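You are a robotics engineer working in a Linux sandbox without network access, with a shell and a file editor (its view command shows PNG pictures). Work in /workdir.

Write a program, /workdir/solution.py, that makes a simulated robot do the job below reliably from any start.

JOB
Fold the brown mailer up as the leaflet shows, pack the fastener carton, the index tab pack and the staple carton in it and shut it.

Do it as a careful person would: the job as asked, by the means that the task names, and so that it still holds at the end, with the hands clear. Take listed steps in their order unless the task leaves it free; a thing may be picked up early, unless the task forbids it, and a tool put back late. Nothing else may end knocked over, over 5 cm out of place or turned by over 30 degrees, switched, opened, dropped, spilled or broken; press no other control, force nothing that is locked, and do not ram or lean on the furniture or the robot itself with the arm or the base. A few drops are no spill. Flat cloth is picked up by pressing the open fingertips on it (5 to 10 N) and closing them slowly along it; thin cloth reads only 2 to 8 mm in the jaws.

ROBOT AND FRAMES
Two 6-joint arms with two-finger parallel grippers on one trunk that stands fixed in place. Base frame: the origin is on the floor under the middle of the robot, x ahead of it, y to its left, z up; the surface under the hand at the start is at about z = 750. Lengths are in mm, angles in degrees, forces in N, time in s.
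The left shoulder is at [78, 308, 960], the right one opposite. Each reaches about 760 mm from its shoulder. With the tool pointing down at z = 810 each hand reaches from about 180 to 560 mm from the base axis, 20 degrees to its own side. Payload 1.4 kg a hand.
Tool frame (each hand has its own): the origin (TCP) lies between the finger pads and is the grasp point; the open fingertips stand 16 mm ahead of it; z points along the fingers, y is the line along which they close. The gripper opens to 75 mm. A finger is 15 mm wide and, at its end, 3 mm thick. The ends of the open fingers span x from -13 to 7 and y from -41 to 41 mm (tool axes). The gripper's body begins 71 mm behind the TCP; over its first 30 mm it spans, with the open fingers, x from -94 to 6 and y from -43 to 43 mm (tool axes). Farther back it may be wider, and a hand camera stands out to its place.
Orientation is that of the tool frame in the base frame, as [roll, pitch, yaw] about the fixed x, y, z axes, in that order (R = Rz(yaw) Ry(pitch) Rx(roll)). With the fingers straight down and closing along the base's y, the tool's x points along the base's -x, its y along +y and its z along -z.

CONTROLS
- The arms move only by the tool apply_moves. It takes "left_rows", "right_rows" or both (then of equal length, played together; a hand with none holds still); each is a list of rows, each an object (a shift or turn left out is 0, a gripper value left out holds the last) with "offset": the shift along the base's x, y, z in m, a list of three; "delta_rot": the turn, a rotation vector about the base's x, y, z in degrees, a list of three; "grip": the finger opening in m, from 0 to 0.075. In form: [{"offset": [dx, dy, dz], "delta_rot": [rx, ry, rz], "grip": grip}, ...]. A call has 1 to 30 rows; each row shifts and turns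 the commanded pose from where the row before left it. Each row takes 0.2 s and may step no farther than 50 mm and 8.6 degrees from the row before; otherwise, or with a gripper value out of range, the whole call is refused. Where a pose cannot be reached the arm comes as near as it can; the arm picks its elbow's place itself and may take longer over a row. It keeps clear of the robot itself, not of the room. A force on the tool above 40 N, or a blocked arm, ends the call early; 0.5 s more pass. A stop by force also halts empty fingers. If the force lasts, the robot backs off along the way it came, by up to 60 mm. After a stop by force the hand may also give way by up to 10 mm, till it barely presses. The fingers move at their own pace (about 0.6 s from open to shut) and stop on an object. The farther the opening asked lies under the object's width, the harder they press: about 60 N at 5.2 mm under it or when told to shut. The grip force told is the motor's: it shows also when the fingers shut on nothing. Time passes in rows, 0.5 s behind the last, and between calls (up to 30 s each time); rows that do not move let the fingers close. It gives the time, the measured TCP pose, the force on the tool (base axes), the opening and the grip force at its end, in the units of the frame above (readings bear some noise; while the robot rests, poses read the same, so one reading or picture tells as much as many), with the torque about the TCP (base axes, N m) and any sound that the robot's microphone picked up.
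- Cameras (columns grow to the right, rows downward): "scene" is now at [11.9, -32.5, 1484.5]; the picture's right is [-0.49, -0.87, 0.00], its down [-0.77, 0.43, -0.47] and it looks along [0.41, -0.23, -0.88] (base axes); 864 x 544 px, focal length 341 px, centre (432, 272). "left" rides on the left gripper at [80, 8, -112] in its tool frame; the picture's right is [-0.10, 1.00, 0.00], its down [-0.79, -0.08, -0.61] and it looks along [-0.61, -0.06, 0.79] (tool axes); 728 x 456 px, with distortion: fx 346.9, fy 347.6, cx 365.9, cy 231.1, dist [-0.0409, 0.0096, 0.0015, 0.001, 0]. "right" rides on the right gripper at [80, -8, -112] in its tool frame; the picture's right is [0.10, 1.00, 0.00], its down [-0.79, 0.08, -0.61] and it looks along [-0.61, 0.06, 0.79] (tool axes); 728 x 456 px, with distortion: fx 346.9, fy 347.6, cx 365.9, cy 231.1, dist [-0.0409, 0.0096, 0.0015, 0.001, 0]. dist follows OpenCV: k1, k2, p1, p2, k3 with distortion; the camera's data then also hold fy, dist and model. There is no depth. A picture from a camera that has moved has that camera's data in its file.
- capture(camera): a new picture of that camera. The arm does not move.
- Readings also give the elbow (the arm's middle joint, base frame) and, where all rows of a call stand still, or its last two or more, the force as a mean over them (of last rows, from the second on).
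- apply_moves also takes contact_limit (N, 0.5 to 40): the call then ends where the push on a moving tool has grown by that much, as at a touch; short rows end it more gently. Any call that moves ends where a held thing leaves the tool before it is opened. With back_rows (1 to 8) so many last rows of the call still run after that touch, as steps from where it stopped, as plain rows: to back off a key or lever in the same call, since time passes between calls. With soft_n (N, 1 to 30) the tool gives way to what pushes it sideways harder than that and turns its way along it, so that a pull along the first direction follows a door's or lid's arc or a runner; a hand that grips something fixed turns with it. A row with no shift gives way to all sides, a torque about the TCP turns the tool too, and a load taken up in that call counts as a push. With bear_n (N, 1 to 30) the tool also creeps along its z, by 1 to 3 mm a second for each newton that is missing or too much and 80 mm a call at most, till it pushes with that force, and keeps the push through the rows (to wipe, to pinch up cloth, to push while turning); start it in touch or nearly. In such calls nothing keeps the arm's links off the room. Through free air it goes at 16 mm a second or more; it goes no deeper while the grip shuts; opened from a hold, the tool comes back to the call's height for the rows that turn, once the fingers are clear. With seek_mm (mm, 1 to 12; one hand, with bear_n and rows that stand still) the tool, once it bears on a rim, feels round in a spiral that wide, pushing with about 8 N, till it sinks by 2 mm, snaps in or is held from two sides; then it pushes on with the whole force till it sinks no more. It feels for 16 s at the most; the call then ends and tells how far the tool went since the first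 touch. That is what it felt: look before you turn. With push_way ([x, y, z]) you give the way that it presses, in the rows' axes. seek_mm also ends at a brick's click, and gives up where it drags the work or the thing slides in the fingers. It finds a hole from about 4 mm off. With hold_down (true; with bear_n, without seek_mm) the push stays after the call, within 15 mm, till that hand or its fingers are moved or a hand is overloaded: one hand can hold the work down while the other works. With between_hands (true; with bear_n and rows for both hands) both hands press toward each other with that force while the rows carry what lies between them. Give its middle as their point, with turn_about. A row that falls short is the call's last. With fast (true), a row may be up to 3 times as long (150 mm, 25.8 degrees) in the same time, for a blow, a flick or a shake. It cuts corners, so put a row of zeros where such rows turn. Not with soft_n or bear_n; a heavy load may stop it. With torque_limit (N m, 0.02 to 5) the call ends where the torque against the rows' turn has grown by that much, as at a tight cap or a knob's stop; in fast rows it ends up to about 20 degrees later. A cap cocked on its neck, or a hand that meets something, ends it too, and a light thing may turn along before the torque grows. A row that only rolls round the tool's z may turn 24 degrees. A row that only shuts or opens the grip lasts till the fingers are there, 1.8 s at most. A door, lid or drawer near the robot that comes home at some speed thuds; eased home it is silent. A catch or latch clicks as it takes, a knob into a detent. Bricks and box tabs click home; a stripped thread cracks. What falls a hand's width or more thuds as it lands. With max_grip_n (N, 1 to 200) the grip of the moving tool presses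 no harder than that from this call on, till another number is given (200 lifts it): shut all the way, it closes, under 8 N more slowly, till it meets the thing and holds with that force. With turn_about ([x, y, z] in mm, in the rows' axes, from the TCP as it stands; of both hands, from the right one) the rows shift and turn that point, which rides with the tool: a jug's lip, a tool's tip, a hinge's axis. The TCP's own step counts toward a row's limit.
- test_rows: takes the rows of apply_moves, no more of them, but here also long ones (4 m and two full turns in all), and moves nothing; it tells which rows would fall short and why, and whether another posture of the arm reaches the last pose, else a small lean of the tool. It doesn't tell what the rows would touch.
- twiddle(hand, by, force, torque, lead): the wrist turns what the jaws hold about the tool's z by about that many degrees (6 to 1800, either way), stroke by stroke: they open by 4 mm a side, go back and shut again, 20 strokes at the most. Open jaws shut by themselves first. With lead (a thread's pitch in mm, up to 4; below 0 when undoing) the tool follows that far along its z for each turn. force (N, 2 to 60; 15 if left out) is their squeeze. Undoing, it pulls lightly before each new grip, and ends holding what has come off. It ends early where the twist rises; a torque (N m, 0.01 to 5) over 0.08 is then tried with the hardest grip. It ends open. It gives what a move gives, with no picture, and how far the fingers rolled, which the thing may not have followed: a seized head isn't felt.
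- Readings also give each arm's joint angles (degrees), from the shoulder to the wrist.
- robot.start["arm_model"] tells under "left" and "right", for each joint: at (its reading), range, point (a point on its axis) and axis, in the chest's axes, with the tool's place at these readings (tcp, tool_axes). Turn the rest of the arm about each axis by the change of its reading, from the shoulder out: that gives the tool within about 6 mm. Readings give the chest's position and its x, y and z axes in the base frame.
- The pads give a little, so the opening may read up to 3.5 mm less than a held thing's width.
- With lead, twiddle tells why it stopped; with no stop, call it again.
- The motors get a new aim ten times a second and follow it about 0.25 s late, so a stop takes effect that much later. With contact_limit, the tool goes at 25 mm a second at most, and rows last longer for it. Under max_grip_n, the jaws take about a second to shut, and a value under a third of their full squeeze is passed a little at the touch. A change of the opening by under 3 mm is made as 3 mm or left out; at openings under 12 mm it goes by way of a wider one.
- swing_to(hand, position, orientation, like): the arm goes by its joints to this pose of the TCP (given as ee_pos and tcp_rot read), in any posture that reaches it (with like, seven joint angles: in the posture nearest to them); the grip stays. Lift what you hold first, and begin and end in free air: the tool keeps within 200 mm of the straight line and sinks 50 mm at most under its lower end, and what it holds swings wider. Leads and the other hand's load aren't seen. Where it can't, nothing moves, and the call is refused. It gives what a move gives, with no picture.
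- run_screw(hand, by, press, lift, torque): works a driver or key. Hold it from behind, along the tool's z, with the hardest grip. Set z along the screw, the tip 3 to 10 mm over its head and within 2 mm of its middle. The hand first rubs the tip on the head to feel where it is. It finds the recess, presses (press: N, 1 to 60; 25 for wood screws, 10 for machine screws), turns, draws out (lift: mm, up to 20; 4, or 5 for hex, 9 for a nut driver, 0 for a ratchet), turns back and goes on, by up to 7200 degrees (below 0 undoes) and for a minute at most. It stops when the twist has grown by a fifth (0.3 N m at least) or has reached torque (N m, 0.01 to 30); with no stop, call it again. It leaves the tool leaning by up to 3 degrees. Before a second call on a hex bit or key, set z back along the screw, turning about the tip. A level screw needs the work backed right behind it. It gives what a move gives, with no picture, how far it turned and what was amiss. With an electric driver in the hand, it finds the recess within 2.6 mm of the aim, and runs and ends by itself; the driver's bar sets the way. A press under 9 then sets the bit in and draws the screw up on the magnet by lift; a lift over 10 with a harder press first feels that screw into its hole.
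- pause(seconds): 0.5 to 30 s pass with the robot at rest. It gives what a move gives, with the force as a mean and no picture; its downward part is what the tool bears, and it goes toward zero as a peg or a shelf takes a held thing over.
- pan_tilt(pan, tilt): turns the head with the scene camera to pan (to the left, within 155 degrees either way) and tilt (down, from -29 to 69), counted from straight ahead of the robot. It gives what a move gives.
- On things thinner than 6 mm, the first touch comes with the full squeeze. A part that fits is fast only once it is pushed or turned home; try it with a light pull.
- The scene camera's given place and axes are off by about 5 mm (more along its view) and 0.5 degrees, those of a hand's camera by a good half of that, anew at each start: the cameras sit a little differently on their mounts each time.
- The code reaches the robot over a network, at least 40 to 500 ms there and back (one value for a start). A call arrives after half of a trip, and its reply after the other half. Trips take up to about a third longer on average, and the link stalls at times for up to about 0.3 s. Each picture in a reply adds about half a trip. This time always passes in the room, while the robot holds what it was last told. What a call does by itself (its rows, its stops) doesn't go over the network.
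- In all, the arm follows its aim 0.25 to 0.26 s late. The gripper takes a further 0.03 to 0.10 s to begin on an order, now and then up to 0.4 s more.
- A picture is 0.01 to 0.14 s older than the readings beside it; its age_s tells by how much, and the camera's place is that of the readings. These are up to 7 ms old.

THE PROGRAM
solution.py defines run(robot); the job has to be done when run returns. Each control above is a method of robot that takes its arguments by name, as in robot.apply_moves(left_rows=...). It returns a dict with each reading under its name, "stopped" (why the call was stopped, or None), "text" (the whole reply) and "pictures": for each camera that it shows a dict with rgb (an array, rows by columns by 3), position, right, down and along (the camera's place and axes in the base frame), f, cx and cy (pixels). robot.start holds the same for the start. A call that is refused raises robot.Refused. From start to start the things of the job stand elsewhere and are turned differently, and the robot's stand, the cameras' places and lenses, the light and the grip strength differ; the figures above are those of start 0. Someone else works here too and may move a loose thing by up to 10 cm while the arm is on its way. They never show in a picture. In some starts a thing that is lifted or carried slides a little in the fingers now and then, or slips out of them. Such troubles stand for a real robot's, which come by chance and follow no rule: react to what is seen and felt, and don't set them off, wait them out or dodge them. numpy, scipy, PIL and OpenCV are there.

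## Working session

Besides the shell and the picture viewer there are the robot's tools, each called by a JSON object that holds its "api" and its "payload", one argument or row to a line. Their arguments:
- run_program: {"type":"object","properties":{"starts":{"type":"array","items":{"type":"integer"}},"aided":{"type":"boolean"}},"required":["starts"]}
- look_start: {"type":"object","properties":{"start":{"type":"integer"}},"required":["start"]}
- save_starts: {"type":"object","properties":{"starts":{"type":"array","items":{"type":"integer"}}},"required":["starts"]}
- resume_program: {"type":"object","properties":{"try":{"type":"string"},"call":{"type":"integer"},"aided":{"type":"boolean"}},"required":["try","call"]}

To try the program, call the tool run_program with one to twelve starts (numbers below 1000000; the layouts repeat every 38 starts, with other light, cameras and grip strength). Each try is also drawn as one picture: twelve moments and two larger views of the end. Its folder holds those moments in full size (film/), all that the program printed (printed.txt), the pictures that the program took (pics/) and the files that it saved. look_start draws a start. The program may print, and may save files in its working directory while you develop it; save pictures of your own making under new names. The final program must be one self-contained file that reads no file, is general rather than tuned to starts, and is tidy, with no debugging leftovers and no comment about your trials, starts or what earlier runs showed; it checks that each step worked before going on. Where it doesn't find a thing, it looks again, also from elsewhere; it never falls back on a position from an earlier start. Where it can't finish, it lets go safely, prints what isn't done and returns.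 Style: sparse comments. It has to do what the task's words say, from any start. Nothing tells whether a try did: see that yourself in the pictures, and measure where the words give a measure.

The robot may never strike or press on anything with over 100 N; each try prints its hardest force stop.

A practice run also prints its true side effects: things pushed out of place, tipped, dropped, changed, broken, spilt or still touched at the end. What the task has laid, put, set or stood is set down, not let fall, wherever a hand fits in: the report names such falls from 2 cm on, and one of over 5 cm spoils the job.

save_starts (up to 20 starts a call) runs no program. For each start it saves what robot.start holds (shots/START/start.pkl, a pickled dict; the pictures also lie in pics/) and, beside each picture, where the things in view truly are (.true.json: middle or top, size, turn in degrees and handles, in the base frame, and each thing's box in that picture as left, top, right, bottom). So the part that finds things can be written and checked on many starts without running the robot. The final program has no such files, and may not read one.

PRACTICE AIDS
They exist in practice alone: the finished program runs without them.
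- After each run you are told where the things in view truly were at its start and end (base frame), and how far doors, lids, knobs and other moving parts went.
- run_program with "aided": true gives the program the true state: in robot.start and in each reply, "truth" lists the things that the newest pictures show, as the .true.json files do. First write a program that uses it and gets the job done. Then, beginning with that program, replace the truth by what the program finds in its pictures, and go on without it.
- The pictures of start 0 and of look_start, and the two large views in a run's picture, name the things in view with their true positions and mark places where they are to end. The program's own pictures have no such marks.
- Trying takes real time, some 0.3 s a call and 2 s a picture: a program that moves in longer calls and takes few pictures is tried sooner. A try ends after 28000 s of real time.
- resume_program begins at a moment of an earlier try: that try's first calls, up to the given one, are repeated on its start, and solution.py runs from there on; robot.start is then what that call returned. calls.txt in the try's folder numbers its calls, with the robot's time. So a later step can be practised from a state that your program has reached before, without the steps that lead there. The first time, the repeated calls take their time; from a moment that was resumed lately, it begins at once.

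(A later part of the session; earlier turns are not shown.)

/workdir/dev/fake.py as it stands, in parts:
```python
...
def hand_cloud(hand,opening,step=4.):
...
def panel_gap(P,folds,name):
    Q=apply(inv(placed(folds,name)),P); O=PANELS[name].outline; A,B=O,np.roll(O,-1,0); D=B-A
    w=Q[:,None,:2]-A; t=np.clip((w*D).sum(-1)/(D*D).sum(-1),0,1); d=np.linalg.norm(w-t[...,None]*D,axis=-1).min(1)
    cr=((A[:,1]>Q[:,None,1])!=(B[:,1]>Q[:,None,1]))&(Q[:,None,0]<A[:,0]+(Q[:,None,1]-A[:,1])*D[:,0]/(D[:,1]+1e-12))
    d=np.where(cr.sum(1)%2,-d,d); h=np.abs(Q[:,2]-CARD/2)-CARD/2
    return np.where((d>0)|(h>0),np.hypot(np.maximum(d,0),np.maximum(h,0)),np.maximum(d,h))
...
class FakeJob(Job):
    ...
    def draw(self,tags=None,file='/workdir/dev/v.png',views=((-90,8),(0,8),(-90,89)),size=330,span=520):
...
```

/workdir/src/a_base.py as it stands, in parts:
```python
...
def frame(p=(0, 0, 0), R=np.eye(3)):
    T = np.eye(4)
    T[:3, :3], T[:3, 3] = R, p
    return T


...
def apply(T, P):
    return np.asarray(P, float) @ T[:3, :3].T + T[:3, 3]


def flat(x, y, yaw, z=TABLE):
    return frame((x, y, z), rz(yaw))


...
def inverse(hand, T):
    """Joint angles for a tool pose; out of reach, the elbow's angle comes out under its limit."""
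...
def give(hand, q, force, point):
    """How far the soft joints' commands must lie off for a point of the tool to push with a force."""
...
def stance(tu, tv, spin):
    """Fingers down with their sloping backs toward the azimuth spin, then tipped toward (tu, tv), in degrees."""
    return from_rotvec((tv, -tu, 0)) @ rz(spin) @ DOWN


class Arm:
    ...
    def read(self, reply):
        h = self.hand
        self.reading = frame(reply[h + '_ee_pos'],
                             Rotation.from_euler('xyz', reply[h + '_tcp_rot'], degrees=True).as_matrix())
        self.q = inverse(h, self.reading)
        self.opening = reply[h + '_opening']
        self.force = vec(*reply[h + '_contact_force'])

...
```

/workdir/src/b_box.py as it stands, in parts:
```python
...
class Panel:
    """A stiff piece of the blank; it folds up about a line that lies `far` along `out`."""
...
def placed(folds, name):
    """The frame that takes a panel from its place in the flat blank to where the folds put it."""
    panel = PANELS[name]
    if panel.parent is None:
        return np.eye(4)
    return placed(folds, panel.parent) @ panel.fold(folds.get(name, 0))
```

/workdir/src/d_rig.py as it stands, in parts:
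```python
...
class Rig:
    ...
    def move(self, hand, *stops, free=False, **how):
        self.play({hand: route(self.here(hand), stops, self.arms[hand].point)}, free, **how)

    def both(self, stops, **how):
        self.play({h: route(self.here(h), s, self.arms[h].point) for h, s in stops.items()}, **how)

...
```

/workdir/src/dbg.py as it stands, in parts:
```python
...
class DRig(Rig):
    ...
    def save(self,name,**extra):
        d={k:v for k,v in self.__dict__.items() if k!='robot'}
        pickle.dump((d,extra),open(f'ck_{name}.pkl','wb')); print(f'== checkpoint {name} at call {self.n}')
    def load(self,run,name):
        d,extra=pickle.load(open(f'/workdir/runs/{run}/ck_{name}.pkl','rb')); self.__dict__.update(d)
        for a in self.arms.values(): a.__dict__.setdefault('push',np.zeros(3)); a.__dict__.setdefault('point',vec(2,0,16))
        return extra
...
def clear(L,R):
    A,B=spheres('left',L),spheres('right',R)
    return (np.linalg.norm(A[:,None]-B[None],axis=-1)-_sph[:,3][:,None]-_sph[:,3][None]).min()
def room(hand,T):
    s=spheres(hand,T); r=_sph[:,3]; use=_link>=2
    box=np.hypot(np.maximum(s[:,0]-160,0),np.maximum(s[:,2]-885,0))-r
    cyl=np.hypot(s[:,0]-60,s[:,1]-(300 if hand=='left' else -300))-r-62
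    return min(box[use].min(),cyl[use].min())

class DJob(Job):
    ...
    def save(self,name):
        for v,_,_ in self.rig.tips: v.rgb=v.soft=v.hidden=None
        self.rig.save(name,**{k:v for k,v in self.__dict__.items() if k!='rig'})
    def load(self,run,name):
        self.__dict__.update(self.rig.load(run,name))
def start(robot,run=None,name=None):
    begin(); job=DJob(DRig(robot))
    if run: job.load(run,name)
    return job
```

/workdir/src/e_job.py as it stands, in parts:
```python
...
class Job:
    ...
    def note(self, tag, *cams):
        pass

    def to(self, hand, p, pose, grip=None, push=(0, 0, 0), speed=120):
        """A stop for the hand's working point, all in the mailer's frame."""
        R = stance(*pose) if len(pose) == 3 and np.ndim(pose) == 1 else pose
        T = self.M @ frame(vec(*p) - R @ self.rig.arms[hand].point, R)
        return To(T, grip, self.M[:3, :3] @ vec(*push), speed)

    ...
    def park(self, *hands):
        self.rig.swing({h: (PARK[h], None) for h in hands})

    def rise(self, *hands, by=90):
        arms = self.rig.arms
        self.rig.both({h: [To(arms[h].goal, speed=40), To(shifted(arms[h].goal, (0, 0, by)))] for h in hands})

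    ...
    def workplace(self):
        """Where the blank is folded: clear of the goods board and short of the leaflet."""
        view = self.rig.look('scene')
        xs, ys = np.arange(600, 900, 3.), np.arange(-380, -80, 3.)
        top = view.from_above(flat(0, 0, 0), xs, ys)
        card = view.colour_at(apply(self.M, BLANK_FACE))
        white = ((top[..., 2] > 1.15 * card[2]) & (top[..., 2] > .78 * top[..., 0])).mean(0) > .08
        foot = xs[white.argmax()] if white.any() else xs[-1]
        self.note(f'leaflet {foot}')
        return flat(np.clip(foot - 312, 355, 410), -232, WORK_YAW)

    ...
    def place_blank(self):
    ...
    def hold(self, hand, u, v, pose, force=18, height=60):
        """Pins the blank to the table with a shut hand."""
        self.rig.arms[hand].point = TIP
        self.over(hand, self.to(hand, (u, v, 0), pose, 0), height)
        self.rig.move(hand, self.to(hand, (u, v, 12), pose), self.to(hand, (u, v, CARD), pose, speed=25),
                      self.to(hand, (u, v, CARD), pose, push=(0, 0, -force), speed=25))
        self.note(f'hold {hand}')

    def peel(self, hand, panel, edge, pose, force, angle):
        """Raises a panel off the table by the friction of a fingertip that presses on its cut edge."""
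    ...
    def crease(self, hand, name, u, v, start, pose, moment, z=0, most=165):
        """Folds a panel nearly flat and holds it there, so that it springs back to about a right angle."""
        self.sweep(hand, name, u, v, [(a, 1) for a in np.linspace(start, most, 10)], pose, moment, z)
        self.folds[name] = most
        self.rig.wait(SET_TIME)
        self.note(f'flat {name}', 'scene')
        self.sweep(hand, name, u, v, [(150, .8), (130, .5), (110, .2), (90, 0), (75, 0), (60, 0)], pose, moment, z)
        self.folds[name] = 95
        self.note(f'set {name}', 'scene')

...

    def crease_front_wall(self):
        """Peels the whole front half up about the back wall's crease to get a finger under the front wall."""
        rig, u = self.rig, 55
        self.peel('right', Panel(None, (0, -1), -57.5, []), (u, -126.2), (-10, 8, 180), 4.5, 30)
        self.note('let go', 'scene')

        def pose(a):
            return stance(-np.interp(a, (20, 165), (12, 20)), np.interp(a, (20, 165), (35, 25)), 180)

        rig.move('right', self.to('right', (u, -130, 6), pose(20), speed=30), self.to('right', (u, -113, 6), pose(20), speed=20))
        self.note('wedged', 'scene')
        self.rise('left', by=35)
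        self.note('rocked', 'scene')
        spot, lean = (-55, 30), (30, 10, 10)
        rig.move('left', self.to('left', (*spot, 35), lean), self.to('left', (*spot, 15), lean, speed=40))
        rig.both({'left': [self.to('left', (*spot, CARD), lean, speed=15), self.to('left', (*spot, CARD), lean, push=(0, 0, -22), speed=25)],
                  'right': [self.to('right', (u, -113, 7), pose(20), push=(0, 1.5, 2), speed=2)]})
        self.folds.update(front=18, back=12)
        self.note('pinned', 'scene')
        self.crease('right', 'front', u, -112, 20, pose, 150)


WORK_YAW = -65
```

```bash
cd /workdir; cat src/c_cam.py dev/fake.py dev/f1.py dev/show.py dev/o; ls runs | tail -50; ls pics start0/pics shots | head -80
```

```text
from b_box import *


# ---------------------------------------------------------------- pictures

def sample(img, uv, border=None):
    shape = uv.shape[:-1]
    uv = uv.reshape(1, -1, 2) if uv.ndim == 2 else uv
    how = dict(borderMode=cv2.BORDER_REPLICATE) if border is None else dict(borderValue=border)
    out = cv2.remap(img, uv.astype(np.float32), None, cv2.INTER_LINEAR, **how)
    return out.reshape(shape + img.shape[2:])


class View:
    """A picture with its camera; T is the best known pose, told the one that the robot gave."""

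    def __init__(self, name, data):
        self.name = name
        self.rgb = data['rgb']
        self.h, self.w = self.rgb.shape[:2]
        u, _, vt = np.linalg.svd(np.array([data['right'], data['down'], data['along']], float).T)
        self.T = self.told = frame(data['position'], u @ vt)
        self.f = vec(data['f'], data.get('fy', data['f']))
        self.centre = vec(data['cx'], data['cy'])
        self.dist = vec(*data.get('dist', [0] * 5))
        self.soft = cv2.GaussianBlur(self.rgb.astype(np.float32), (0, 0), 0.7)
        self.hidden = np.zeros((self.h, self.w), np.float32)

    def project(self, P, T=None):
        T = self.T if T is None else T
        c = (P - T[:3, 3]) @ T[:3, :3]
        z = np.maximum(c[..., 2], 1e-3)
        x, y = c[..., 0] / z, c[..., 1] / z
        k1, k2, p1, p2, k3 = self.dist
        r2 = np.minimum(x * x + y * y, 3)
        k = 1 + r2 * (k1 + r2 * (k2 + r2 * k3))
        xy = np.stack([x * k + 2 * p1 * x * y + p2 * (r2 + 2 * x * x),
                       y * k + p1 * (r2 + 2 * y * y) + 2 * p2 * x * y], -1)
        return np.clip(xy * self.f + self.centre, -9000, 9000)

    def on_level(self, uv, z):
        K = np.array([[self.f[0], 0, self.centre[0]], [0, self.f[1], self.centre[1]], [0, 0, 1]])
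        n = cv2.undistortPoints(np.asarray(uv, float).reshape(-1, 1, 2), K, self.dist).reshape(-1, 2)
        d = np.c_[n, np.ones(len(n))] @ self.T[:3, :3].T
        return self.T[:3, 3] + d * ((z - self.T[2, 3]) / d[:, 2:])

    def shows(self, uv):
        inside = (uv > 3).all(-1) & (uv < (self.w - 4, self.h - 4)).all(-1)
        return inside & (sample(self.hidden, uv) < .5)

    def hide(self, solids, grow, T=None):
        mask = np.zeros((self.h, self.w), np.uint8)
        for P in solids:
            cv2.fillConvexPoly(mask, cv2.convexHull(self.project(P, T).astype(np.int32)), 1)
        mask = cv2.dilate(mask, np.ones((2 * grow + 1,) * 2, np.uint8))
        self.hidden = np.maximum(self.hidden, mask)

    def from_above(self, T, us, vs):
        """The picture laid out on the plane of the frame T; rows run along vs."""
        U, V = np.meshgrid(us, vs)
        return sample(self.soft, self.project(apply(T, np.stack([U, V, 0 * U], -1))), 0)

    def colour_at(self, P):
        uv = self.project(P)
        uv = uv[self.shows(uv)]
        if len(uv) < 5:
            raise Trouble('the mailer is out of sight')
        return np.median(sample(self.soft, uv), 0)

    def likeness(self, colour):
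        d = np.log(self.soft + 6) - np.log(colour + 6).astype(np.float32)
        light = d.mean(-1)
        tint = ((d - light[..., None]) ** 2).sum(-1)
        return np.exp(-tint / (2 * .13 ** 2)) * np.clip((light + 1.1) / .6, 0, 1)


# ---------------------------------------------------------------- the flat blank

NOTCH = arc((0, -126.2), 10, 90, 0) + [(89, -126.2)]
SLOTS = [[(84.5, v), (84.5, v + 22), (88.3, v + 22), (88.3, v), (84.5, v)] for v in (19.5, -41.5)]
RIM = [NOTCH, [(u, -v) for u, v in EAR[:0:-1]], [(145, -59), (162, -59)],
       [(164, -54.5), (234.5, -52.5), (234.5, -43)], [(234.5, -18), (234.5, 18)],
       [(234.5, 43), (234.5, 52.5), (164, 54.5)], [(162, 59), (145, 59)], EAR[1:], WING[1:], [(78, 242)] + FLAP[1:] + [(0, 299.9)]]


def edge_points(chains, step=4):
    """Points along the right half's cut edges and their mirror images, with outward normals."""
    points, normals = [], []
    for chain in chains:
        for a, b in zip(np.array(chain[:-1], float), np.array(chain[1:], float)):
            n = max(1, round(np.linalg.norm(b - a) / step))
            t = unit(b - a)
            for k in range(n):
                p = a + (b - a) * (k + .5) / n
                for s in (1, -1):
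                    points.append((s * p[0], p[1], CARD))
                    normals.append((s * t[1], -t[0], 0))
    return np.array(points), np.array(normals)


BLANK_EDGE, BLANK_NORMAL = edge_points(RIM + SLOTS)
BLANK_FACE = np.array([(u, v, CARD) for u in range(-70, 71, 10) for v in range(-100, 220, 10)], float)


def spot_blank(view):
    """Rough pose of the flat blank, by its outline in a top view of the desk."""
    step = 4.
    xs, ys = np.arange(-150, 1100, step), np.arange(-850, 700, step)
    top = view.from_above(flat(0, 0, 0, TABLE + CARD), xs, ys)
    light = np.log(top[..., 1] + top[..., 2] + 12)
    n = 85
    best = (-np.inf,)
    for yaw in np.arange(-180, 180, 3.):
        stencil = np.zeros((2 * n + 1,) * 2, np.float32)
        for s in (1, -1):
            ij = np.rint((BLANK_EDGE - 6 * s * BLANK_NORMAL) @ rz(yaw).T / step).astype(int) + n
            np.add.at(stencil, (ij[:, 1], ij[:, 0]), s)
        score = cv2.matchTemplate(light, stencil, cv2.TM_CCORR)
        j, i = np.unravel_index(score.argmax(), score.shape)
        best = max(best, (score[j, i], xs[i + n], ys[j + n], yaw))
    return flat(*best[1:])


def swing_onto_blank(view, M, like, span=72):
    """Turns a camera's pose till the blank's outline roughly covers what the picture shows."""
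    like = np.where(view.hidden > 0, np.nan, cv2.GaussianBlur(like, (0, 0), 3)).astype(np.float32)
    steps = np.arange(-span, span + 1, 4.)
    shifts = np.stack(np.meshgrid(steps, steps), -1).reshape(-1, 1, 2)
    inner, outer = (apply(M, (BLANK_EDGE + s * BLANK_NORMAL)[::3]) for s in (-4, 4))
    best = (-np.inf,)
    for roll in (-5, -2.5, 0, 2.5, 5):
        T = view.T @ frame(R=rz(roll))
        a, b = (sample(like, view.project(P, T)[None] + shifts, np.nan) for P in (inner, outer))
        score = np.nansum(a - b, 1)
        best = max(best, (score.max(), roll, *shifts[score.argmax(), 0]))
    _, roll, du, dv = best
    tilt = np.degrees(vec(.9 * dv, -.85 * du, 0) / view.f[0])
    return view.T @ frame(R=rz(roll) @ from_rotvec(tilt))


def find_edges(view, like, colour, uv, normal, reach):
    """For each point, how far along its normal the card ends, and whether an end was seen."""
    s = np.arange(-reach - 2, reach + 2.1, .5)
    line = uv[:, None] + normal[:, None] * s[None, :, None]
    card, rgb = sample(like, line), sample(view.soft, line)
    strength = np.linalg.norm(rgb[:, 2:-6] - rgb[:, 6:-2], axis=-1) / np.linalg.norm(colour)
    strength *= np.clip(card[:, :-8] - .7 * card[:, 8:], 0, 1) * (sample(view.hidden, line)[:, 4:-4] < .5)
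    s = s[4:-4]
    i, k = np.arange(len(uv)), np.argmax(strength * (1 - .4 * (s / reach) ** 2), 1)
    slope = np.linalg.norm(rgb[:, 3:-5] - rgb[:, 5:-3], axis=-1)
    w = np.maximum(slope - .5 * slope[i, k][:, None], 0) * (np.abs(s[None] - s[k][:, None]) <= 2)
    return (w * s).sum(1) / (w.sum(1) + 1e-9), (strength[i, k] > .06) & (k > 0) & (k < len(s) - 1)


def fit_blank(view, M, reaches, rough=False):
    """The camera's pose relative to the flat blank, and the share of its outline that agrees."""
    colour = view.colour_at(apply(M, BLANK_FACE))
    like = view.likeness(colour)
    T = inv(M) @ (swing_onto_blank(view, M, like) if rough else view.T)
    for reach in reaches:
        uv = view.project(BLANK_EDGE, T)
        seen = view.shows(uv)
        if seen.sum() < 40:
            return T, 0.
        P, N, uv = BLANK_EDGE[seen], BLANK_NORMAL[seen], uv[seen]
        along = view.project(P + np.cross((0, 0, .5), N), T) - uv
        normal = along[:, ::-1] * (1, -1) / (np.linalg.norm(along, axis=1, keepdims=True) + 1e-9)
        normal *= np.sign((normal * (view.project(P + .5 * N, T) - uv)).sum(1, keepdims=True))
        d, found = find_edges(view, like, colour, uv, normal, reach)
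        target = uv + normal * d[:, None]
        for _ in range(4):
            def miss(x):
                moved = frame(T[:3, 3] + x[:3], from_rotvec(x[3:]) @ T[:3, :3])
                return ((target - view.project(P, moved)) * normal).sum(1)
            r = miss(np.zeros(6))
            J = np.array([(r - miss(e)) / .05 for e in .05 * np.eye(6)]).T
            w = found / (1 + (r / max(.5, reach / 4)) ** 2)
            x = np.linalg.solve(J.T @ (J * w[:, None]) + np.diag([.02] * 3 + [.3] * 3), J.T @ (w * r))
            T = frame(T[:3, 3] + x[:3], from_rotvec(x[3:]) @ T[:3, :3])
    return T, (found & (np.abs(r) < 1)).mean()


def find_fingertips(view, opening):
    """Where the two fingertips stand out against the card: (tool point, pixel) pairs."""
    mount = camera_mount(view.name)
    grey = view.soft.sum(-1)
    found = []
    for s in (1, -1):
        tip = vec(6, s * (opening / 2 + 1.5), 15.3)
        uv = view.project(tip, mount)
        u0, v0 = int(uv[0]) - 32, int(uv[1]) - 32
        patch = cv2.resize(grey[v0:v0 + 80, u0:u0 + 64], None, fx=4, fy=4, interpolation=cv2.INTER_CUBIC)
        bright, dark = np.percentile(patch, 70), np.percentile(patch[240:], 8)
        _, labels, stats, _ = cv2.connectedComponentsWithStats((patch < (bright + dark) / 2).astype(np.uint8))
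        if bright < 1.6 * dark or len(stats) < 2:
            continue
        blob = labels == 1 + stats[1:, cv2.CC_STAT_AREA].argmax()
        top = np.flatnonzero(blob.any(1))[0]
        if top < 8 or top > 240 or not (16 < blob[top + 16].sum() < 64 and blob[top + 60].sum() < 130):
            continue
        u = np.nonzero(blob[top:top + 10])[1].mean()
        found.append((tip, vec(u0 + (u + .5) / 4 - .5, v0 + top / 4 - .5)))
    return found
"""Offline check of the job's moves: joint slack, stand keep-out, hand-hand, table, panels."""
import sys; sys.path.insert(0,'/workdir/src')
from dbg import *
def hand_cloud(hand,opening,step=4.):
    P=[]
    for s in (1,-1):
        for (z0,b0,t0),(z1,b1,t1) in zip(FIN,FIN[1:]):
            for t in np.arange(0,1,step/max(abs(z1-z0),abs(b1-b0))):
                z,b,th=z0+(z1-z0)*t,b0+(b1-b0)*t,t0+(t1-t0)*t
                for x in np.linspace(b,6.5,int((6.5-b)/step)+2):
                    P+=[(x,s*opening/2,z),(x,s*(opening/2+th),z)]
    nf=len(P); g=lambda a,b: np.linspace(a,b,int(abs(b-a)/7)+2)
    def box(x0,x1,y0,y1,z0,z1):
        return [(x,y,z) for x in g(x0,x1) for y in g(y0,y1) for z in g(z0,z1) if x in (x0,x1) or y in (y0,y1) or z in (z0,z1)]
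    m=1 if hand=='left' else -1
    P+=box(-94,6,-43,43,-101,-71)+box(-75,-13,-31,31,-190,-101)+box(6,75,-8,8,-130,-114)+box(68,106,8*m-21,8*m+21,-142,-104)
    return np.array(P,float),nf
_clouds={}
def cloud(hand,opening):
    k=(hand,round(opening))
    if k not in _clouds: _clouds[k]=hand_cloud(*k)
    return _clouds[k]
def panel_gap(P,folds,name):
    Q=apply(inv(placed(folds,name)),P); O=PANELS[name].outline; A,B=O,np.roll(O,-1,0); D=B-A
    w=Q[:,None,:2]-A; t=np.clip((w*D).sum(-1)/(D*D).sum(-1),0,1); d=np.linalg.norm(w-t[...,None]*D,axis=-1).min(1)
    cr=((A[:,1]>Q[:,None,1])!=(B[:,1]>Q[:,None,1]))&(Q[:,None,0]<A[:,0]+(Q[:,None,1]-A[:,1])*D[:,0]/(D[:,1]+1e-12))
    d=np.where(cr.sum(1)%2,-d,d); h=np.abs(Q[:,2]-CARD/2)-CARD/2
    return np.where((d>0)|(h>0),np.hypot(np.maximum(d,0),np.maximum(h,0)),np.maximum(d,h))
class FakeRobot:
    start={'left_ee_pos':[281.4,425.5,959.9],'left_tcp_rot':[-180,-2,-179.4],'left_opening':75,'left_contact_force':[0,0,0],
           'right_ee_pos':[351.7,-178.8,962.4],'right_tcp_rot':[178.9,.3,-179.3],'right_opening':75,'right_contact_force':[0,0,0]}
class FakeRig(Rig):
    def __init__(self):
        super().__init__(FakeRobot); self.rows=[]; self.history=[]
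        for h,a in self.arms.items(): a.aim=a.q=inverse(h,PARK[h])
    def play(self,paths,free=False,**how):
        n=max(map(len,paths.values()))
        for i in range(n):
            cmd={}
            for h,a in self.arms.items():
                if h in paths:
                    r=paths[h][min(i,len(paths[h])-1)]; a.aim=a.q=inverse(h,r.T); a.grip=a.opening=r.grip; a.push=r.push; a.true=r.T
                cmd[h]=a.aim+give(h,a.aim,a.push,a.point)
            self.rows.append({h:(a.goal,a.grip,cmd[h],h in paths) for h,a in self.arms.items()})
    def settle(self,*a,**k): pass
    def wait(self,s): pass
    def call(self,*a,**k): return None
    def take(self,r): pass
class FakeJob(Job):
    verbose=True; panels=True
    def __init__(self,X=400,yaw=None,Y=-232):
        super().__init__(FakeRig()); self.M=flat(X,Y,WORK_YAW if yaw is None else yaw); self.worst={}; self.before={}; self.shots=[]
    def note(self,tag,*cams):
        rows,self.rig.rows=self.rig.rows,[]
        if not rows: return
        out={}
        def low(k,v,extra=''):
            if k not in out or v<out[k][0]: out[k]=(v,extra)
        for i,r in enumerate(rows):
            low('hh',min(clear(r['left'][0],r['right'][0]),clear(forward('left',r['left'][2]),forward('right',r['right'][2]))),f'@{i}/{len(rows)}')
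            for h,(T,g,q,moved) in r.items():
                if not moved: continue
                m=np.minimum(q-LIMITS[:,0],LIMITS[:,1]-q); low(h[0]+'J',m.min(),f'j{m.argmin()+1}')
                low(h[0]+'room',min(room(h,T),room(h,forward(h,q))))
                P,nf=cloud(h,g); low(h[0]+'tab',apply(T,P[P[:,2]<-12])[:,2].min()-TABLE)
        s=' '.join(f'{k}={v:.0f}{e}' for k,(v,e) in out.items() if v<{'J':12}.get(k[1:],15 if k[1:]=='tab' else 25))
        for k,(v,e) in out.items():
            if v<self.worst.get(k,(1e9,))[0]: self.worst[k]=(round(v),tag,e)
        if self.panels:
            for h,(T,g,q,moved) in rows[-1].items():
                P,nf=cloud(h,g); Q=apply(inv(self.M)@T,P)
                for name in PANELS:
                    d=panel_gap(Q,self.folds,name); k=d.argmin()
                    if d[k]<6 and (moved or P[k,2]<8): s+=f' [{h[0]}:{name} {d[k]:.0f} z{P[k,2]:.0f}]'
        self.shots.append((tag,dict(self.folds),rows[-1]))
        if self.verbose and s: print(f'  {tag}: {s}')
    def draw(self,tags=None,file='/workdir/dev/v.png',views=((-90,8),(0,8),(-90,89)),size=330,span=520):
        shots=[s for s in self.shots if tags is None or any(s[0].startswith(t) for t in tags)]; ims=[]
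        for tag,folds,row in shots:
            line=[]
            for az,el in views:
                eye=rz(az)@ry(-el)@vec(1,0,0); rt=rz(az)@vec(0,1,0); up=np.cross(eye,rt); polys=[]
                for name,p in PANELS.items(): polys.append((apply(placed(folds,name),np.c_[p.outline,0*p.outline[:,0]+1.35]),(110,160,200)))
                for h,(T,g,q,_) in row.items():
                    X=inv(self.M)@T; m=1 if h=='left' else -1; col=(200,120,60) if h=='left' else (60,60,200)
                    bx=lambda *b: np.array([(x,y,z) for x in b[:2] for y in b[2:4] for z in b[4:]],float)
                    for S in hand_solids(g)[:-1]+[bx(-94,6,-43,43,-101,-71),bx(-75,-13,-31,31,-190,-101),bx(6,75,-8,8,-130,-114),bx(68,106,8*m-21,8*m+21,-142,-104)]: polys.append((apply(X,S),col))
                im=np.full((size,size,3),255,np.uint8); f=lambda P: np.c_[size/2+(P-(0,20,90))@rt*size/span,size/2-(P-(0,20,90))@up*size/span]
                for P,col in sorted(polys,key=lambda p:(p[0]@eye).mean()):
                    H=cv2.convexHull(f(P).astype(np.int32)); o=im.copy(); cv2.fillConvexPoly(o,H,col); im=cv2.addWeighted(o,.55,im,.45,0); cv2.polylines(im,[H],True,tuple(int(c*.5) for c in col))
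                cv2.putText(im,tag,(3,12),0,.4,(0,0,0)); line.append(im)
            ims.append(np.vstack(line))
        cv2.imwrite(file,np.hstack(ims))
from fake import *
for X,yaw in ((392,-65),(362,-65)):
    print('==',X,yaw); j=FakeJob(X,yaw); j.panels=X>380
    j.hold('right',55,90,stance(-15,10,120)); j.crease_back_ear(-1)
    j.rise('left','right'); j.park('right'); j.note('x')
    j.hold('left',-45,90,stance(30,15,10),height=90); j.crease_back_ear(1); j.crease_front_wall()
    if j.panels: j.draw(['flat left','flat right','wedged','flat front'])
import sys,glob,os
from PIL import Image,ImageDraw
run=sys.argv[1] if len(sys.argv)>1 and sys.argv[1]!='-' else sorted(glob.glob('/workdir/runs/*'))[-1]
pat=sys.argv[2] if len(sys.argv)>2 else '*'
cols=int(sys.argv[3]) if len(sys.argv)>3 else 4
box=eval(sys.argv[4]) if len(sys.argv)>4 else (300,120,660,400)
fs=sorted(set(f for p in pat.split(',') for f in glob.glob(f'{run}/v_{p}*.jpg')))
w=1400//cols; h=w*7//9
W=Image.new('RGB',(w*cols,h*((len(fs)+cols-1)//cols)))
for i,f in enumerate(fs):
    im=Image.open(f)
    if 'scene' in f: im=im.crop(box).resize((w,h),Image.LANCZOS)
    else: im=im.rotate(180).crop((70,0,656,456)).resize((w,h),Image.LANCZOS)
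    ImageDraw.Draw(im).text((3,3),os.path.basename(f)[2:-4],fill=(0,255,255))
    W.paste(im,((i%cols)*w,(i//cols)*h))
W.save('/workdir/dev/v.png')
#!/bin/bash
d=${1:-$(ls -d /workdir/runs/* | tail -1)}
cat $d/out.txt | cut -c1-${W:-260} | sed -z 's/\n      / /g'
grep -A12 Traceback $d/printed.txt | tail -8
002_start1
004_start1
005_start13
006_start13
006_start16
007_start6
008_start13
009_start13
010_start13
011_start13
012_start13
013_start13
014_start13
015_start13
016_start13
017_start13
018_start13
019_start13
020_start13
021_start13
022_start13
023_start13
024_start13
025_start13
026_start13
027_start13
028_start13
029_start38
029_start42
pics:

shots:
0
1
10
11
12
13
14
15
16
17
18
19
2
20
21
22
23
24
25
26
27
28
29
3
30
31
32
33
34
35
36
37
4
5
6
7
8
9

start0/pics:
000_left.json
000_left.png
000_right.json
000_right.png
000_scene.json
000_scene.png
```

View /workdir/start0/pics/000_scene.png

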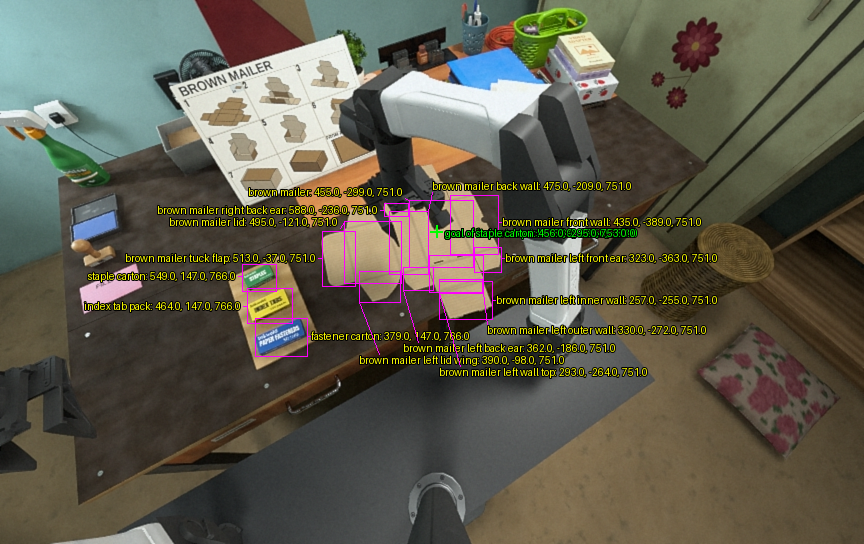

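```bash
cd /workdir; cat dev/tops.py; python3 - <<'E'
import json,glob
for s in range(38):
    t=json.load(open(glob.glob(f'shots/{s}/pics/*scene.true.json')[0]))
    th=t if isinstance(t,list) else t.get('things',t)
    d={x['name']:x for x in th}
    if s==0: print([k for k in d])
    m=d['brown mailer']; f=d.get('fastener carton')
    print(s,[round(v) for v in m['centre'][:2]],round(m['yaw']),[round(v) for v in f['centre'][:2]] if f else None, round(f['yaw']) if f else None,end=' | ')
E
```

```text
import sys; sys.path.insert(0,'/workdir/src')
from dbg import *
from PIL import ImageDraw
ims=[]
for s in eval(sys.argv[1]):
    st=pickle.load(open(f'/workdir/shots/{s}/start.pkl','rb')); v=View('scene',st['pictures']['scene'])
    xs=np.arange(950,100,-3.); ys=np.arange(500,-650,-3.)
    top=v.from_above(flat(0,0,0),xs,ys).transpose(1,0,2)
    im=Image.fromarray(np.clip(top*1.3,0,255).astype(np.uint8)); d=ImageDraw.Draw(im)
    for x in range(200,900,100): d.line([(0,(950-x)/3),(6,(950-x)/3)],fill=(255,255,0)); d.text((8,(950-x)/3-5),str(x),fill=(255,255,0))
    for y in range(-600,500,100): d.line([((500-y)/3,275),((500-y)/3,283)],fill=(255,255,0) if y else (255,0,0))
    d.line([(500/3,0),(500/3,283)],fill=(255,0,0))
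    d.text((40,2),str(s),fill=(0,255,255)); ims.append(im)
w,h=ims[0].size; c=4
W=Image.new('RGB',(w*c,h*((len(ims)+c-1)//c)))
for i,im in enumerate(ims): W.paste(im,((i%c)*w,(i//c)*h))
W.save('/workdir/dev/v.png')
['brown mailer', 'fastener carton', 'brown mailer inside', 'index tab pack', 'staple carton', 'brown mailer left back ear', 'brown mailer left outer wall', 'brown mailer left lid wing', 'brown mailer left wall top', 'brown mailer left inner wall', 'brown mailer back wall', 'brown mailer lid', 'brown mailer left front ear', 'brown mailer tuck flap', 'brown mailer front wall', 'brown mailer right back ear']
0 [455, -299] -12 [379, 147] -94 | 1 [374, -171] -98 [305, 196] -94 | 2 [481, -269] -79 [440, 90] -93 | 3 [498, -301] -58 [390, 90] -93 | 4 [441, -270] -134 [340, 90] -93 | 5 [432, -125] -87 [340, 290] -93 | 6 [433, -245] -97 [390, 190] -93 | 7 [325, -214] -99 [340, 140] -93 | 8 [457, -180] -45 [440, 190] -93 | 9 [469, -154] -89 [446, 197] -95 | 10 [385, -183] -72 [339, 251] -95 | 11 [436, -132] -90 [390, 290] -93 | 12 [417, -171] -93 [340, 190] -93 | 13 [356, -57] -102 [348, 295] -94 | 14 [411, -272] -90 [340, 90] -93 | 15 [376, -211] -39 [290, 140] -93 | 16 [359, -103] -86 [340, 240] -93 | 17 [425, -97] -70 [340, 290] -93 | 18 [275, -172] -97 [290, 190] -93 | 19 [448, -173] -96 [390, 190] -93 | 20 [400, -264] -89 [358, 103] -94 | 21 [420, -163] -122 [390, 240] -93 | 22 [388, -265] -48 [337, 100] -93 | 23 [453, -165] -87 [395, 196] -95 | 24 [407, -216] -95 [370, 152] -93 | 25 [360, -171] -106 [313, 197] -93 | 26 [420, -169] -104 [327, 245] -91 | 27 [421, -265] -50 [340, 90] -93 | 28 [329, -212] -108 [340, 140] -93 | 29 [446, -233] -64 [451, 200] -96 | 30 [414, -218] -74 [340, 140] -93 | 31 [404, -121] -75 [340, 240] -93 | 32 [364, -225] -77 [340, 140] -93 |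 33 [468, -222] -108 [440, 140] -93 | 34 [444, -225] -57 [390, 190] -93 | 35 [403, -65] -105 [390, 290] -93 | 36 [392, -262] -83 [350, 98] -92 | 37 [445, -273] -87 [423, 101] -94 | 
```

```bash
cd /workdir; python3 dev/tops.py "[0,1,2,3,4,7,13,14,15,18,20,22,27,29,33,37]"
```

```text
(no output)
```

View /workdir/dev/v.png

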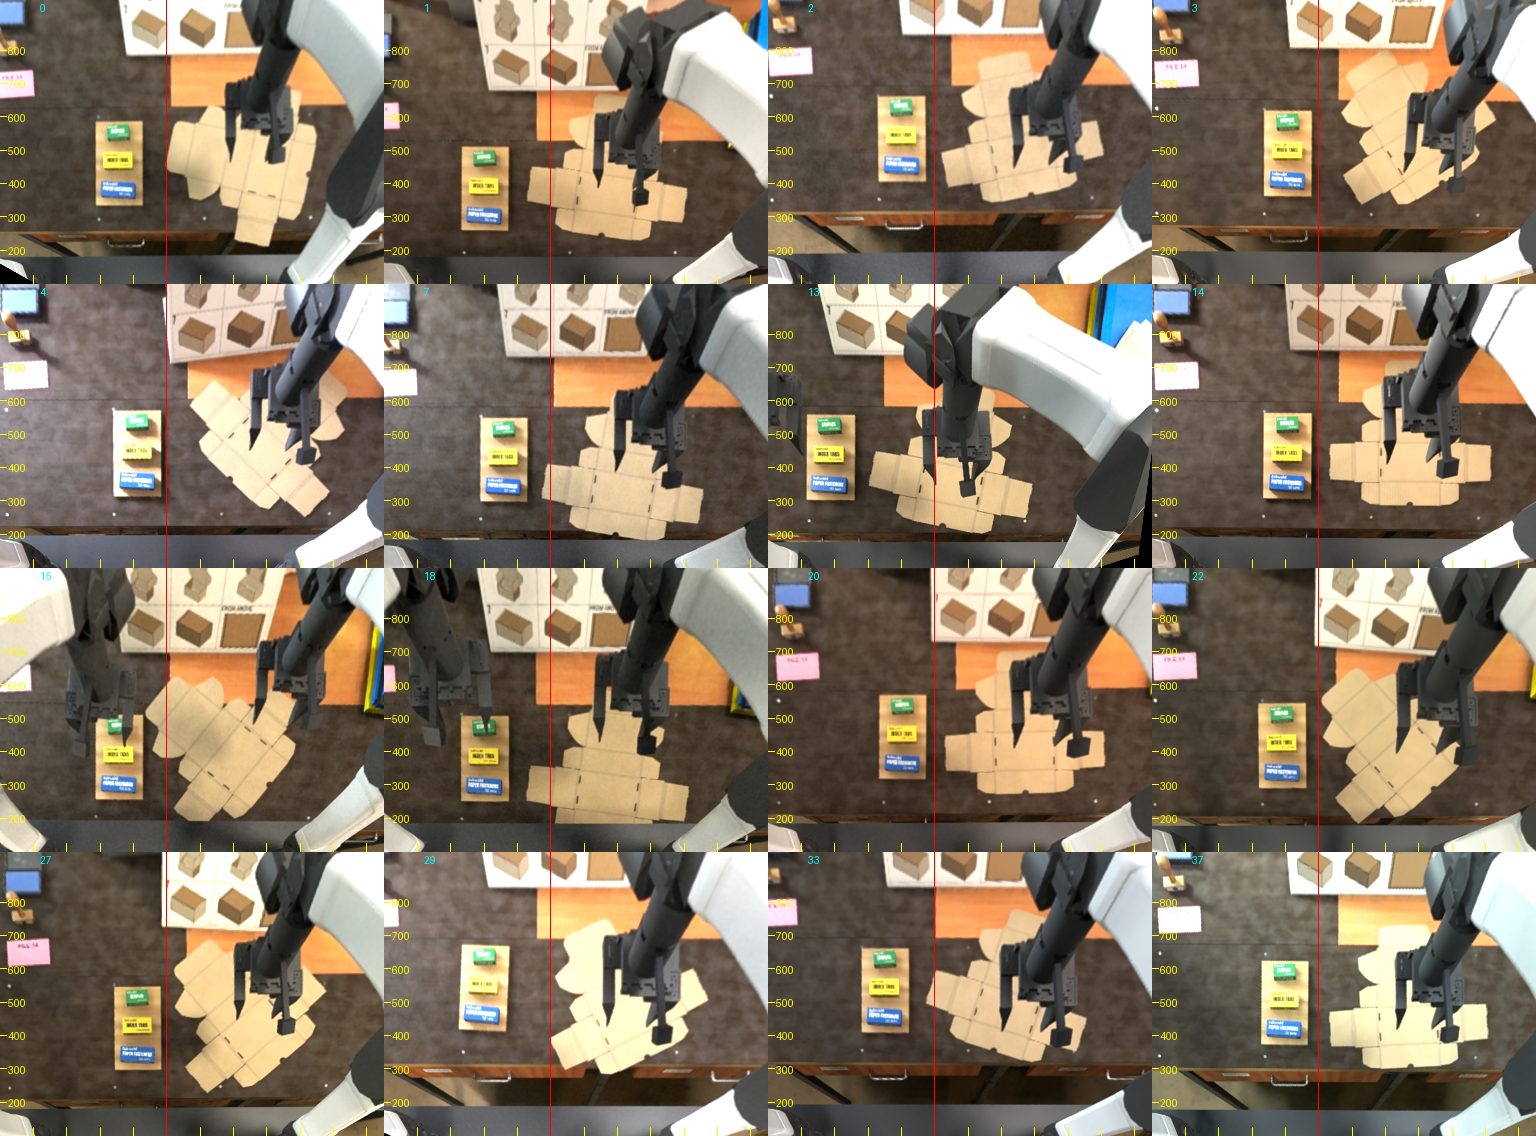

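```bash
cd /workdir/dev; cat > opt.py <<'E'
"""Static pose scoring for stance searches."""
from fake import *
from scipy.optimize import differential_evolution
def pose(M,p,R,point=TIP):
    if np.ndim(R)==1: R=stance(*R)
    return M@frame(vec(*p)-R@vec(*point),R)
def jslack(h,T,push=(0,0,0),point=TIP):
    q=inverse(h,T); q=q+give(h,q,vec(*push),point)
    m=np.minimum(q-LIMITS[:,0],LIMITS[:,1]-q); m[2]=min(m[2],(q[2]-24)*.6); m[5]+=3
    return m.min(),m.argmin()+1
_c={}
def coarse(h,g):
    k=(h,round(g/5))
    if k not in _c:
        P,nf=hand_cloud(h,5*k[1],8.); _c[k]=np.vstack([P[:nf],P[nf::3]])
    return _c[k]
def tab(h,T,g=0):
    P=coarse(h,g); return apply(T,P[P[:,2]<-12])[:,2].min()-TABLE
def pgap(h,M,T,folds,names,g=0,above=12):
    P=coarse(h,g); Q=apply(inv(M)@T,P[P[:,2]<above]); Q=Q[Q[:,2]<260]
    return min(panel_gap(Q,folds,n).min() for n in names)
def solo(h,T,g=0,push=(0,0,0)):
    return dict(J=jslack(h,T,push)[0],room=room(h,T)*.6,tab=tab(h,T,g)*1.2)
def search(f,bounds,it=25,pop=10,seed=0):
    def cost(x):
        d=f(x); v=np.array(list(d.values())); return 3*np.log(np.exp(-np.minimum(v,45)/3).sum())+d.get('_',0)*0
    r=differential_evolution(cost,bounds,maxiter=it,popsize=pop,seed=seed,tol=1e-3,polish=False)
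    d=f(r.x); lo=sorted(d.items(),key=lambda k:k[1])[:5]
    return r.x,' '.join(f'{k}={v:.0f}' for k,v in lo)
E
cat > f2.py <<'E'
from opt import *
def path(h,M,u,spin,tu,tv0,tv1):
    out=[]
    out.append(pose(M,(u,-126,0),(tu*.6,8,spin)))
    for a,t in ((15,tv0),(90,(tv0+tv1)/2),(165,tv1)):
        out.append(pose(M,apply(placed({'front':a},'front'),(u,-112 if a>20 else -128,0)),(tu,t,spin)))
    return out
for h,spins in (('right',(0,180)),('left',(0,180))):
  for yaw in (-50,-65,-80,-95,-110):
    for s0 in spins:
        def f(x):
            u,ds,tu=x; d={}
            for X in (368,392):
                for i,T in enumerate(path(h,flat(X,-232,yaw),u,s0+ds,tu,33,22)):
                    for k,v in solo(h,T).items(): d[f'{k}{i}']=min(v,d.get(f'{k}{i}',99))
            return d
        x,s=search(f,[(-70,70),(-8,8),(-25,25)],it=6,pop=6)
        print(h,yaw,s0,x,s)
E
time python3 f2.py
```

```text
right -50 0 [ 65.9  -6.2 -15.3] tab0=25 room1=27 tab1=31 tab3=35 J3=46
right -50 180 [-25.   -7.6   0.9] J1=-7 room0=-4 room1=-4 room2=8 J0=10
right -65 0 [ 66.3  -7.2 -21.3] room1=14 tab1=18 tab0=22 tab3=27 J1=39
right -65 180 [61.7 -7.  -0.2] room1=-3 J1=-2 room0=10 J0=12 J2=15
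right -80 0 [56.6  3.5 -5.2] room1=-4 J1=4 room0=17 J0=21 J2=21
right -80 180 [-17.7  -6.2   5.2] room1=-4 room0=-1 J1=2 J0=20 J2=20
right -95 0 [45.7  7.4 23.1] room1=-4 J1=-0 room0=6 J0=14 J2=17
right -95 180 [-61.6  -0.7   2.2] room1=-3 room0=7 J1=26 tab0=32 J0=36
right -110 0 [35.2  8.  -4.9] J1=-11 room1=-8 room0=-3 J0=7 J2=8
right -110 180 [-68.7   2.4  18.7] room1=16 tab0=23 room0=27 tab1=27 tab3=32
left -50 0 [-65.2   7.3  22. ] J1=-78 J0=-62 J2=-42 J3=-13 room0=-4
left -50 180 [-54.1   8.   22.7] J3=-35 J2=-27 J0=-25 J1=-23 room1=-17
left -65 0 [-58.7   2.   24.9] J0=-25 J1=-6 room0=-4 room1=-4 room2=9
left -65 180 [-63.6   7.8  -3.8] J3=-50 J0=-42 J2=-41 J1=-32 room1=-8
left -80 0 [-46.6  -5.7  24.9] room1=-4 room0=-2 J0=9 J3=22 room2=24
left -80 180 [-47.9  -7.9  23.7] J1=-43 J0=-42 J2=-34 J3=-28 room1=-20
left -95 0 [-67.9   6.8  11. ] room1=-4 room0=7 J3=12 J0=17 J2=25
left -95 180 [-56.3  -7.9  20. ] J1=-22 J0=-21 J2=-15 room1=-11 J3=-10
left -110 0 [-64.7   7.8  15. ] room1=-4 room0=12 J3=18 J0=27 tab0=33
left -110 180 [-64.   -7.6  21.6] J1=-0 room1=0 J0=1 J2=5 J3=8
real	0m4.947s
user	0m5.071s
sys	0m0.040s
```

```bash
cd /workdir/dev; cat > f3.py <<'E'
from opt import *
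def path(M,u,spin,tu,tv0=33,tv1=22):
    out=[pose(M,(u,-126,0),(tu*.6,8,spin)),pose(M,(u,-110,90),(tu*.6,20,spin))]
    for a,t in ((15,tv0),(90,(tv0+tv1)/2),(165,tv1)):
        out.append(pose(M,apply(placed({'front':a},'front'),(u,-112 if a>20 else -128,0)),(tu,t,spin)))
    return out
for yaw in (-52,-60):
  Ms=[flat(X,-232,yaw) for X in (368,392)]
  for what,b in (('back',[(-75,30),(80,115)]),('base',[(-70,0),(-10,45)])):
    def f(x):
        u,v,tu,tv,spin=x; d={}
        for M in Ms:
            H=pose(M,(u,v,2.7),(tu,tv,spin)); e=solo('left',H,push=(0,0,-20))
            P=path(M,60,0,-14)
            e['hh']=min(clear(H,T) for T in (P[:3] if what=='back' else P[2:]))*.6
            if what=='base': e['p']=min(pgap('left',M,H,{'front':a,'back':12},['front','left front ear']) for a in (90,130,168))*2
            for k in e: d[k]=min(e[k],d.get(k,99))
        return d
    print(yaw,what,*search(f,b+[(-10,40),(-20,35),(-60,120)],it=14,pop=7))
E
time python3 f3.py
```

```text
-52 back [-74.4  93.4  19.6   6.4  93.1] tab=33 J=33 room=66 hh=94
-52 base [-69.4  36.1  21.6   1.5  88.9] tab=32 J=34 room=42 p=51 hh=55
-60 back [-71.9  89.   34.8   6.7  10.2] tab=31 J=35 hh=79 room=86
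-60 base [-68.   40.1  23.8   6.5  95.7] tab=31 J=35 room=47 p=55 hh=56
real	0m13.633s
user	0m13.689s
sys	0m0.056s
```

```bash
cd /workdir; python3 - <<'E'
s=open('src/e_job.py').read()
a=s.index('    def crease_front_wall(self):')
s=s[:a]+'''    def crease_front_wall(self):
        """Peels the whole front half up about the back wall's crease to get a finger under the front wall."""
        rig, u, pin = self.rig, 52, (24, 7, 80)
        self.hold('left', -5, 85, pin)
        self.peel('right', Panel(None, (0, -1), -57.5, []), (u, -126.2), (-8, 8, 0), 4.5, 30)
        self.note('let go', 'scene')

        def pose(a):
            return stance(-14, np.interp(a, (20, 165), (33, 22)), 0)

        rig.move('right', self.to('right', (u, -131, 6), pose(20), speed=30), self.to('right', (u, -113, 6), pose(20), speed=20))
        self.note('wedged', 'scene')
        self.rise('left', by=40)
        self.note('rocked', 'scene')
        spot = (-35, 35)
        rig.move('left', self.to('left', (*spot, 40), pin), self.to('left', (*spot, 15), pin, speed=40))
        rig.both({'left': [self.to('left', (*spot, CARD), pin, speed=15), self.to('left', (*spot, CARD), pin, push=(0, 0, -22), speed=25)],
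                  'right': [self.to('right', (u, -113, 8), pose(20), push=(0, 1.5, 2), speed=2)]})
        self.folds.update(front=18, back=12)
        self.note('pinned', 'scene')
        self.crease('right', 'front', u, -112, 20, pose, 150)


WORK_YAW = -52
'''
s=s.replace("np.clip(foot - 312, 355, 410)","np.clip(foot - 312, 368, 392)")
open('src/e_job.py','w').write(s)
E
cat > dev/f1.py <<'E'
from fake import *
for X,yaw in ((392,-49),(368,-55)):
    print('==',X,yaw); j=FakeJob(X,yaw); j.panels=X>380
    j.crease_front_wall()
    if j.panels: j.draw(['edge','wedged','flat front','set front'])
E
cd dev; python3 f1.py
cat > ../solution.py <<'E'
import sys; sys.path.insert(0,'/workdir/src')
from dbg import *
def run(robot):
    job=start(robot); job.park(*HANDS); job.place_blank(); job.note('placed','scene'); job.save('placed')
    job.crease_front_wall(); job.rise(*HANDS); job.park(*HANDS); job.note('done','scene'); job.save('front')
E
```

```text
== 392 -49
  hold left:  [l:back -1 z16]
  edge:  [r:front 0 z16]
  wedged:  [r:front 1 z16]
  pinned:  [l:base -1 z16] [r:front -1 z-1]
  flat front:  [r:front -1 z16]
  set front:  [r:front -1 z16]
== 368 -55
  wedged: rroom=21
```

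View /workdir/dev/v.png

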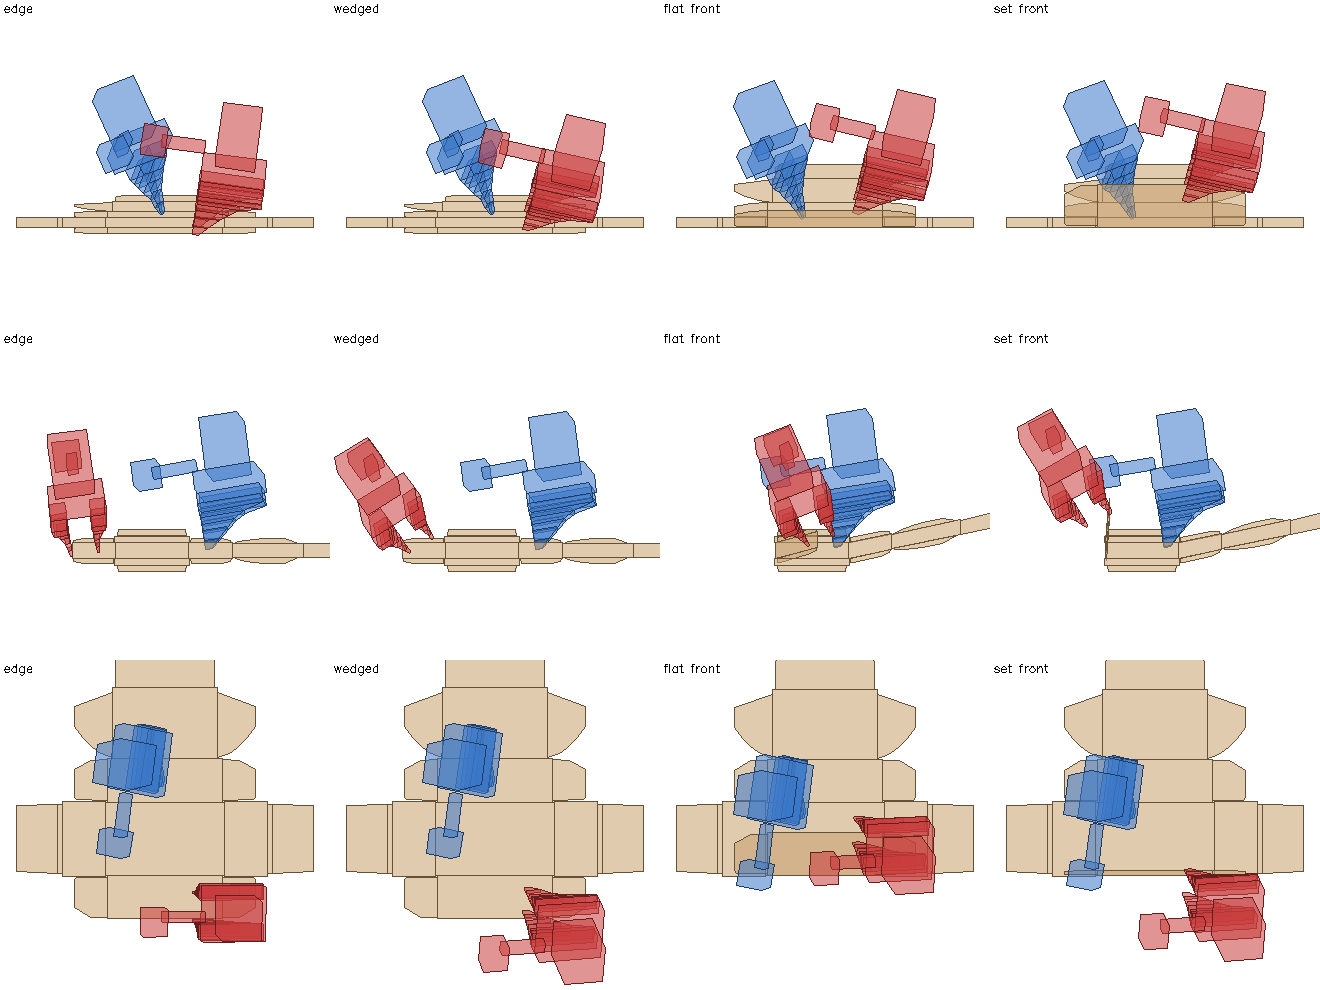

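```bash
cd /workdir; sed -i 's/(90, 0), (75, 0), (60, 0)\], pose/(90, 0), (78, 0)], pose/' src/e_job.py
```

```text
(no output)
```

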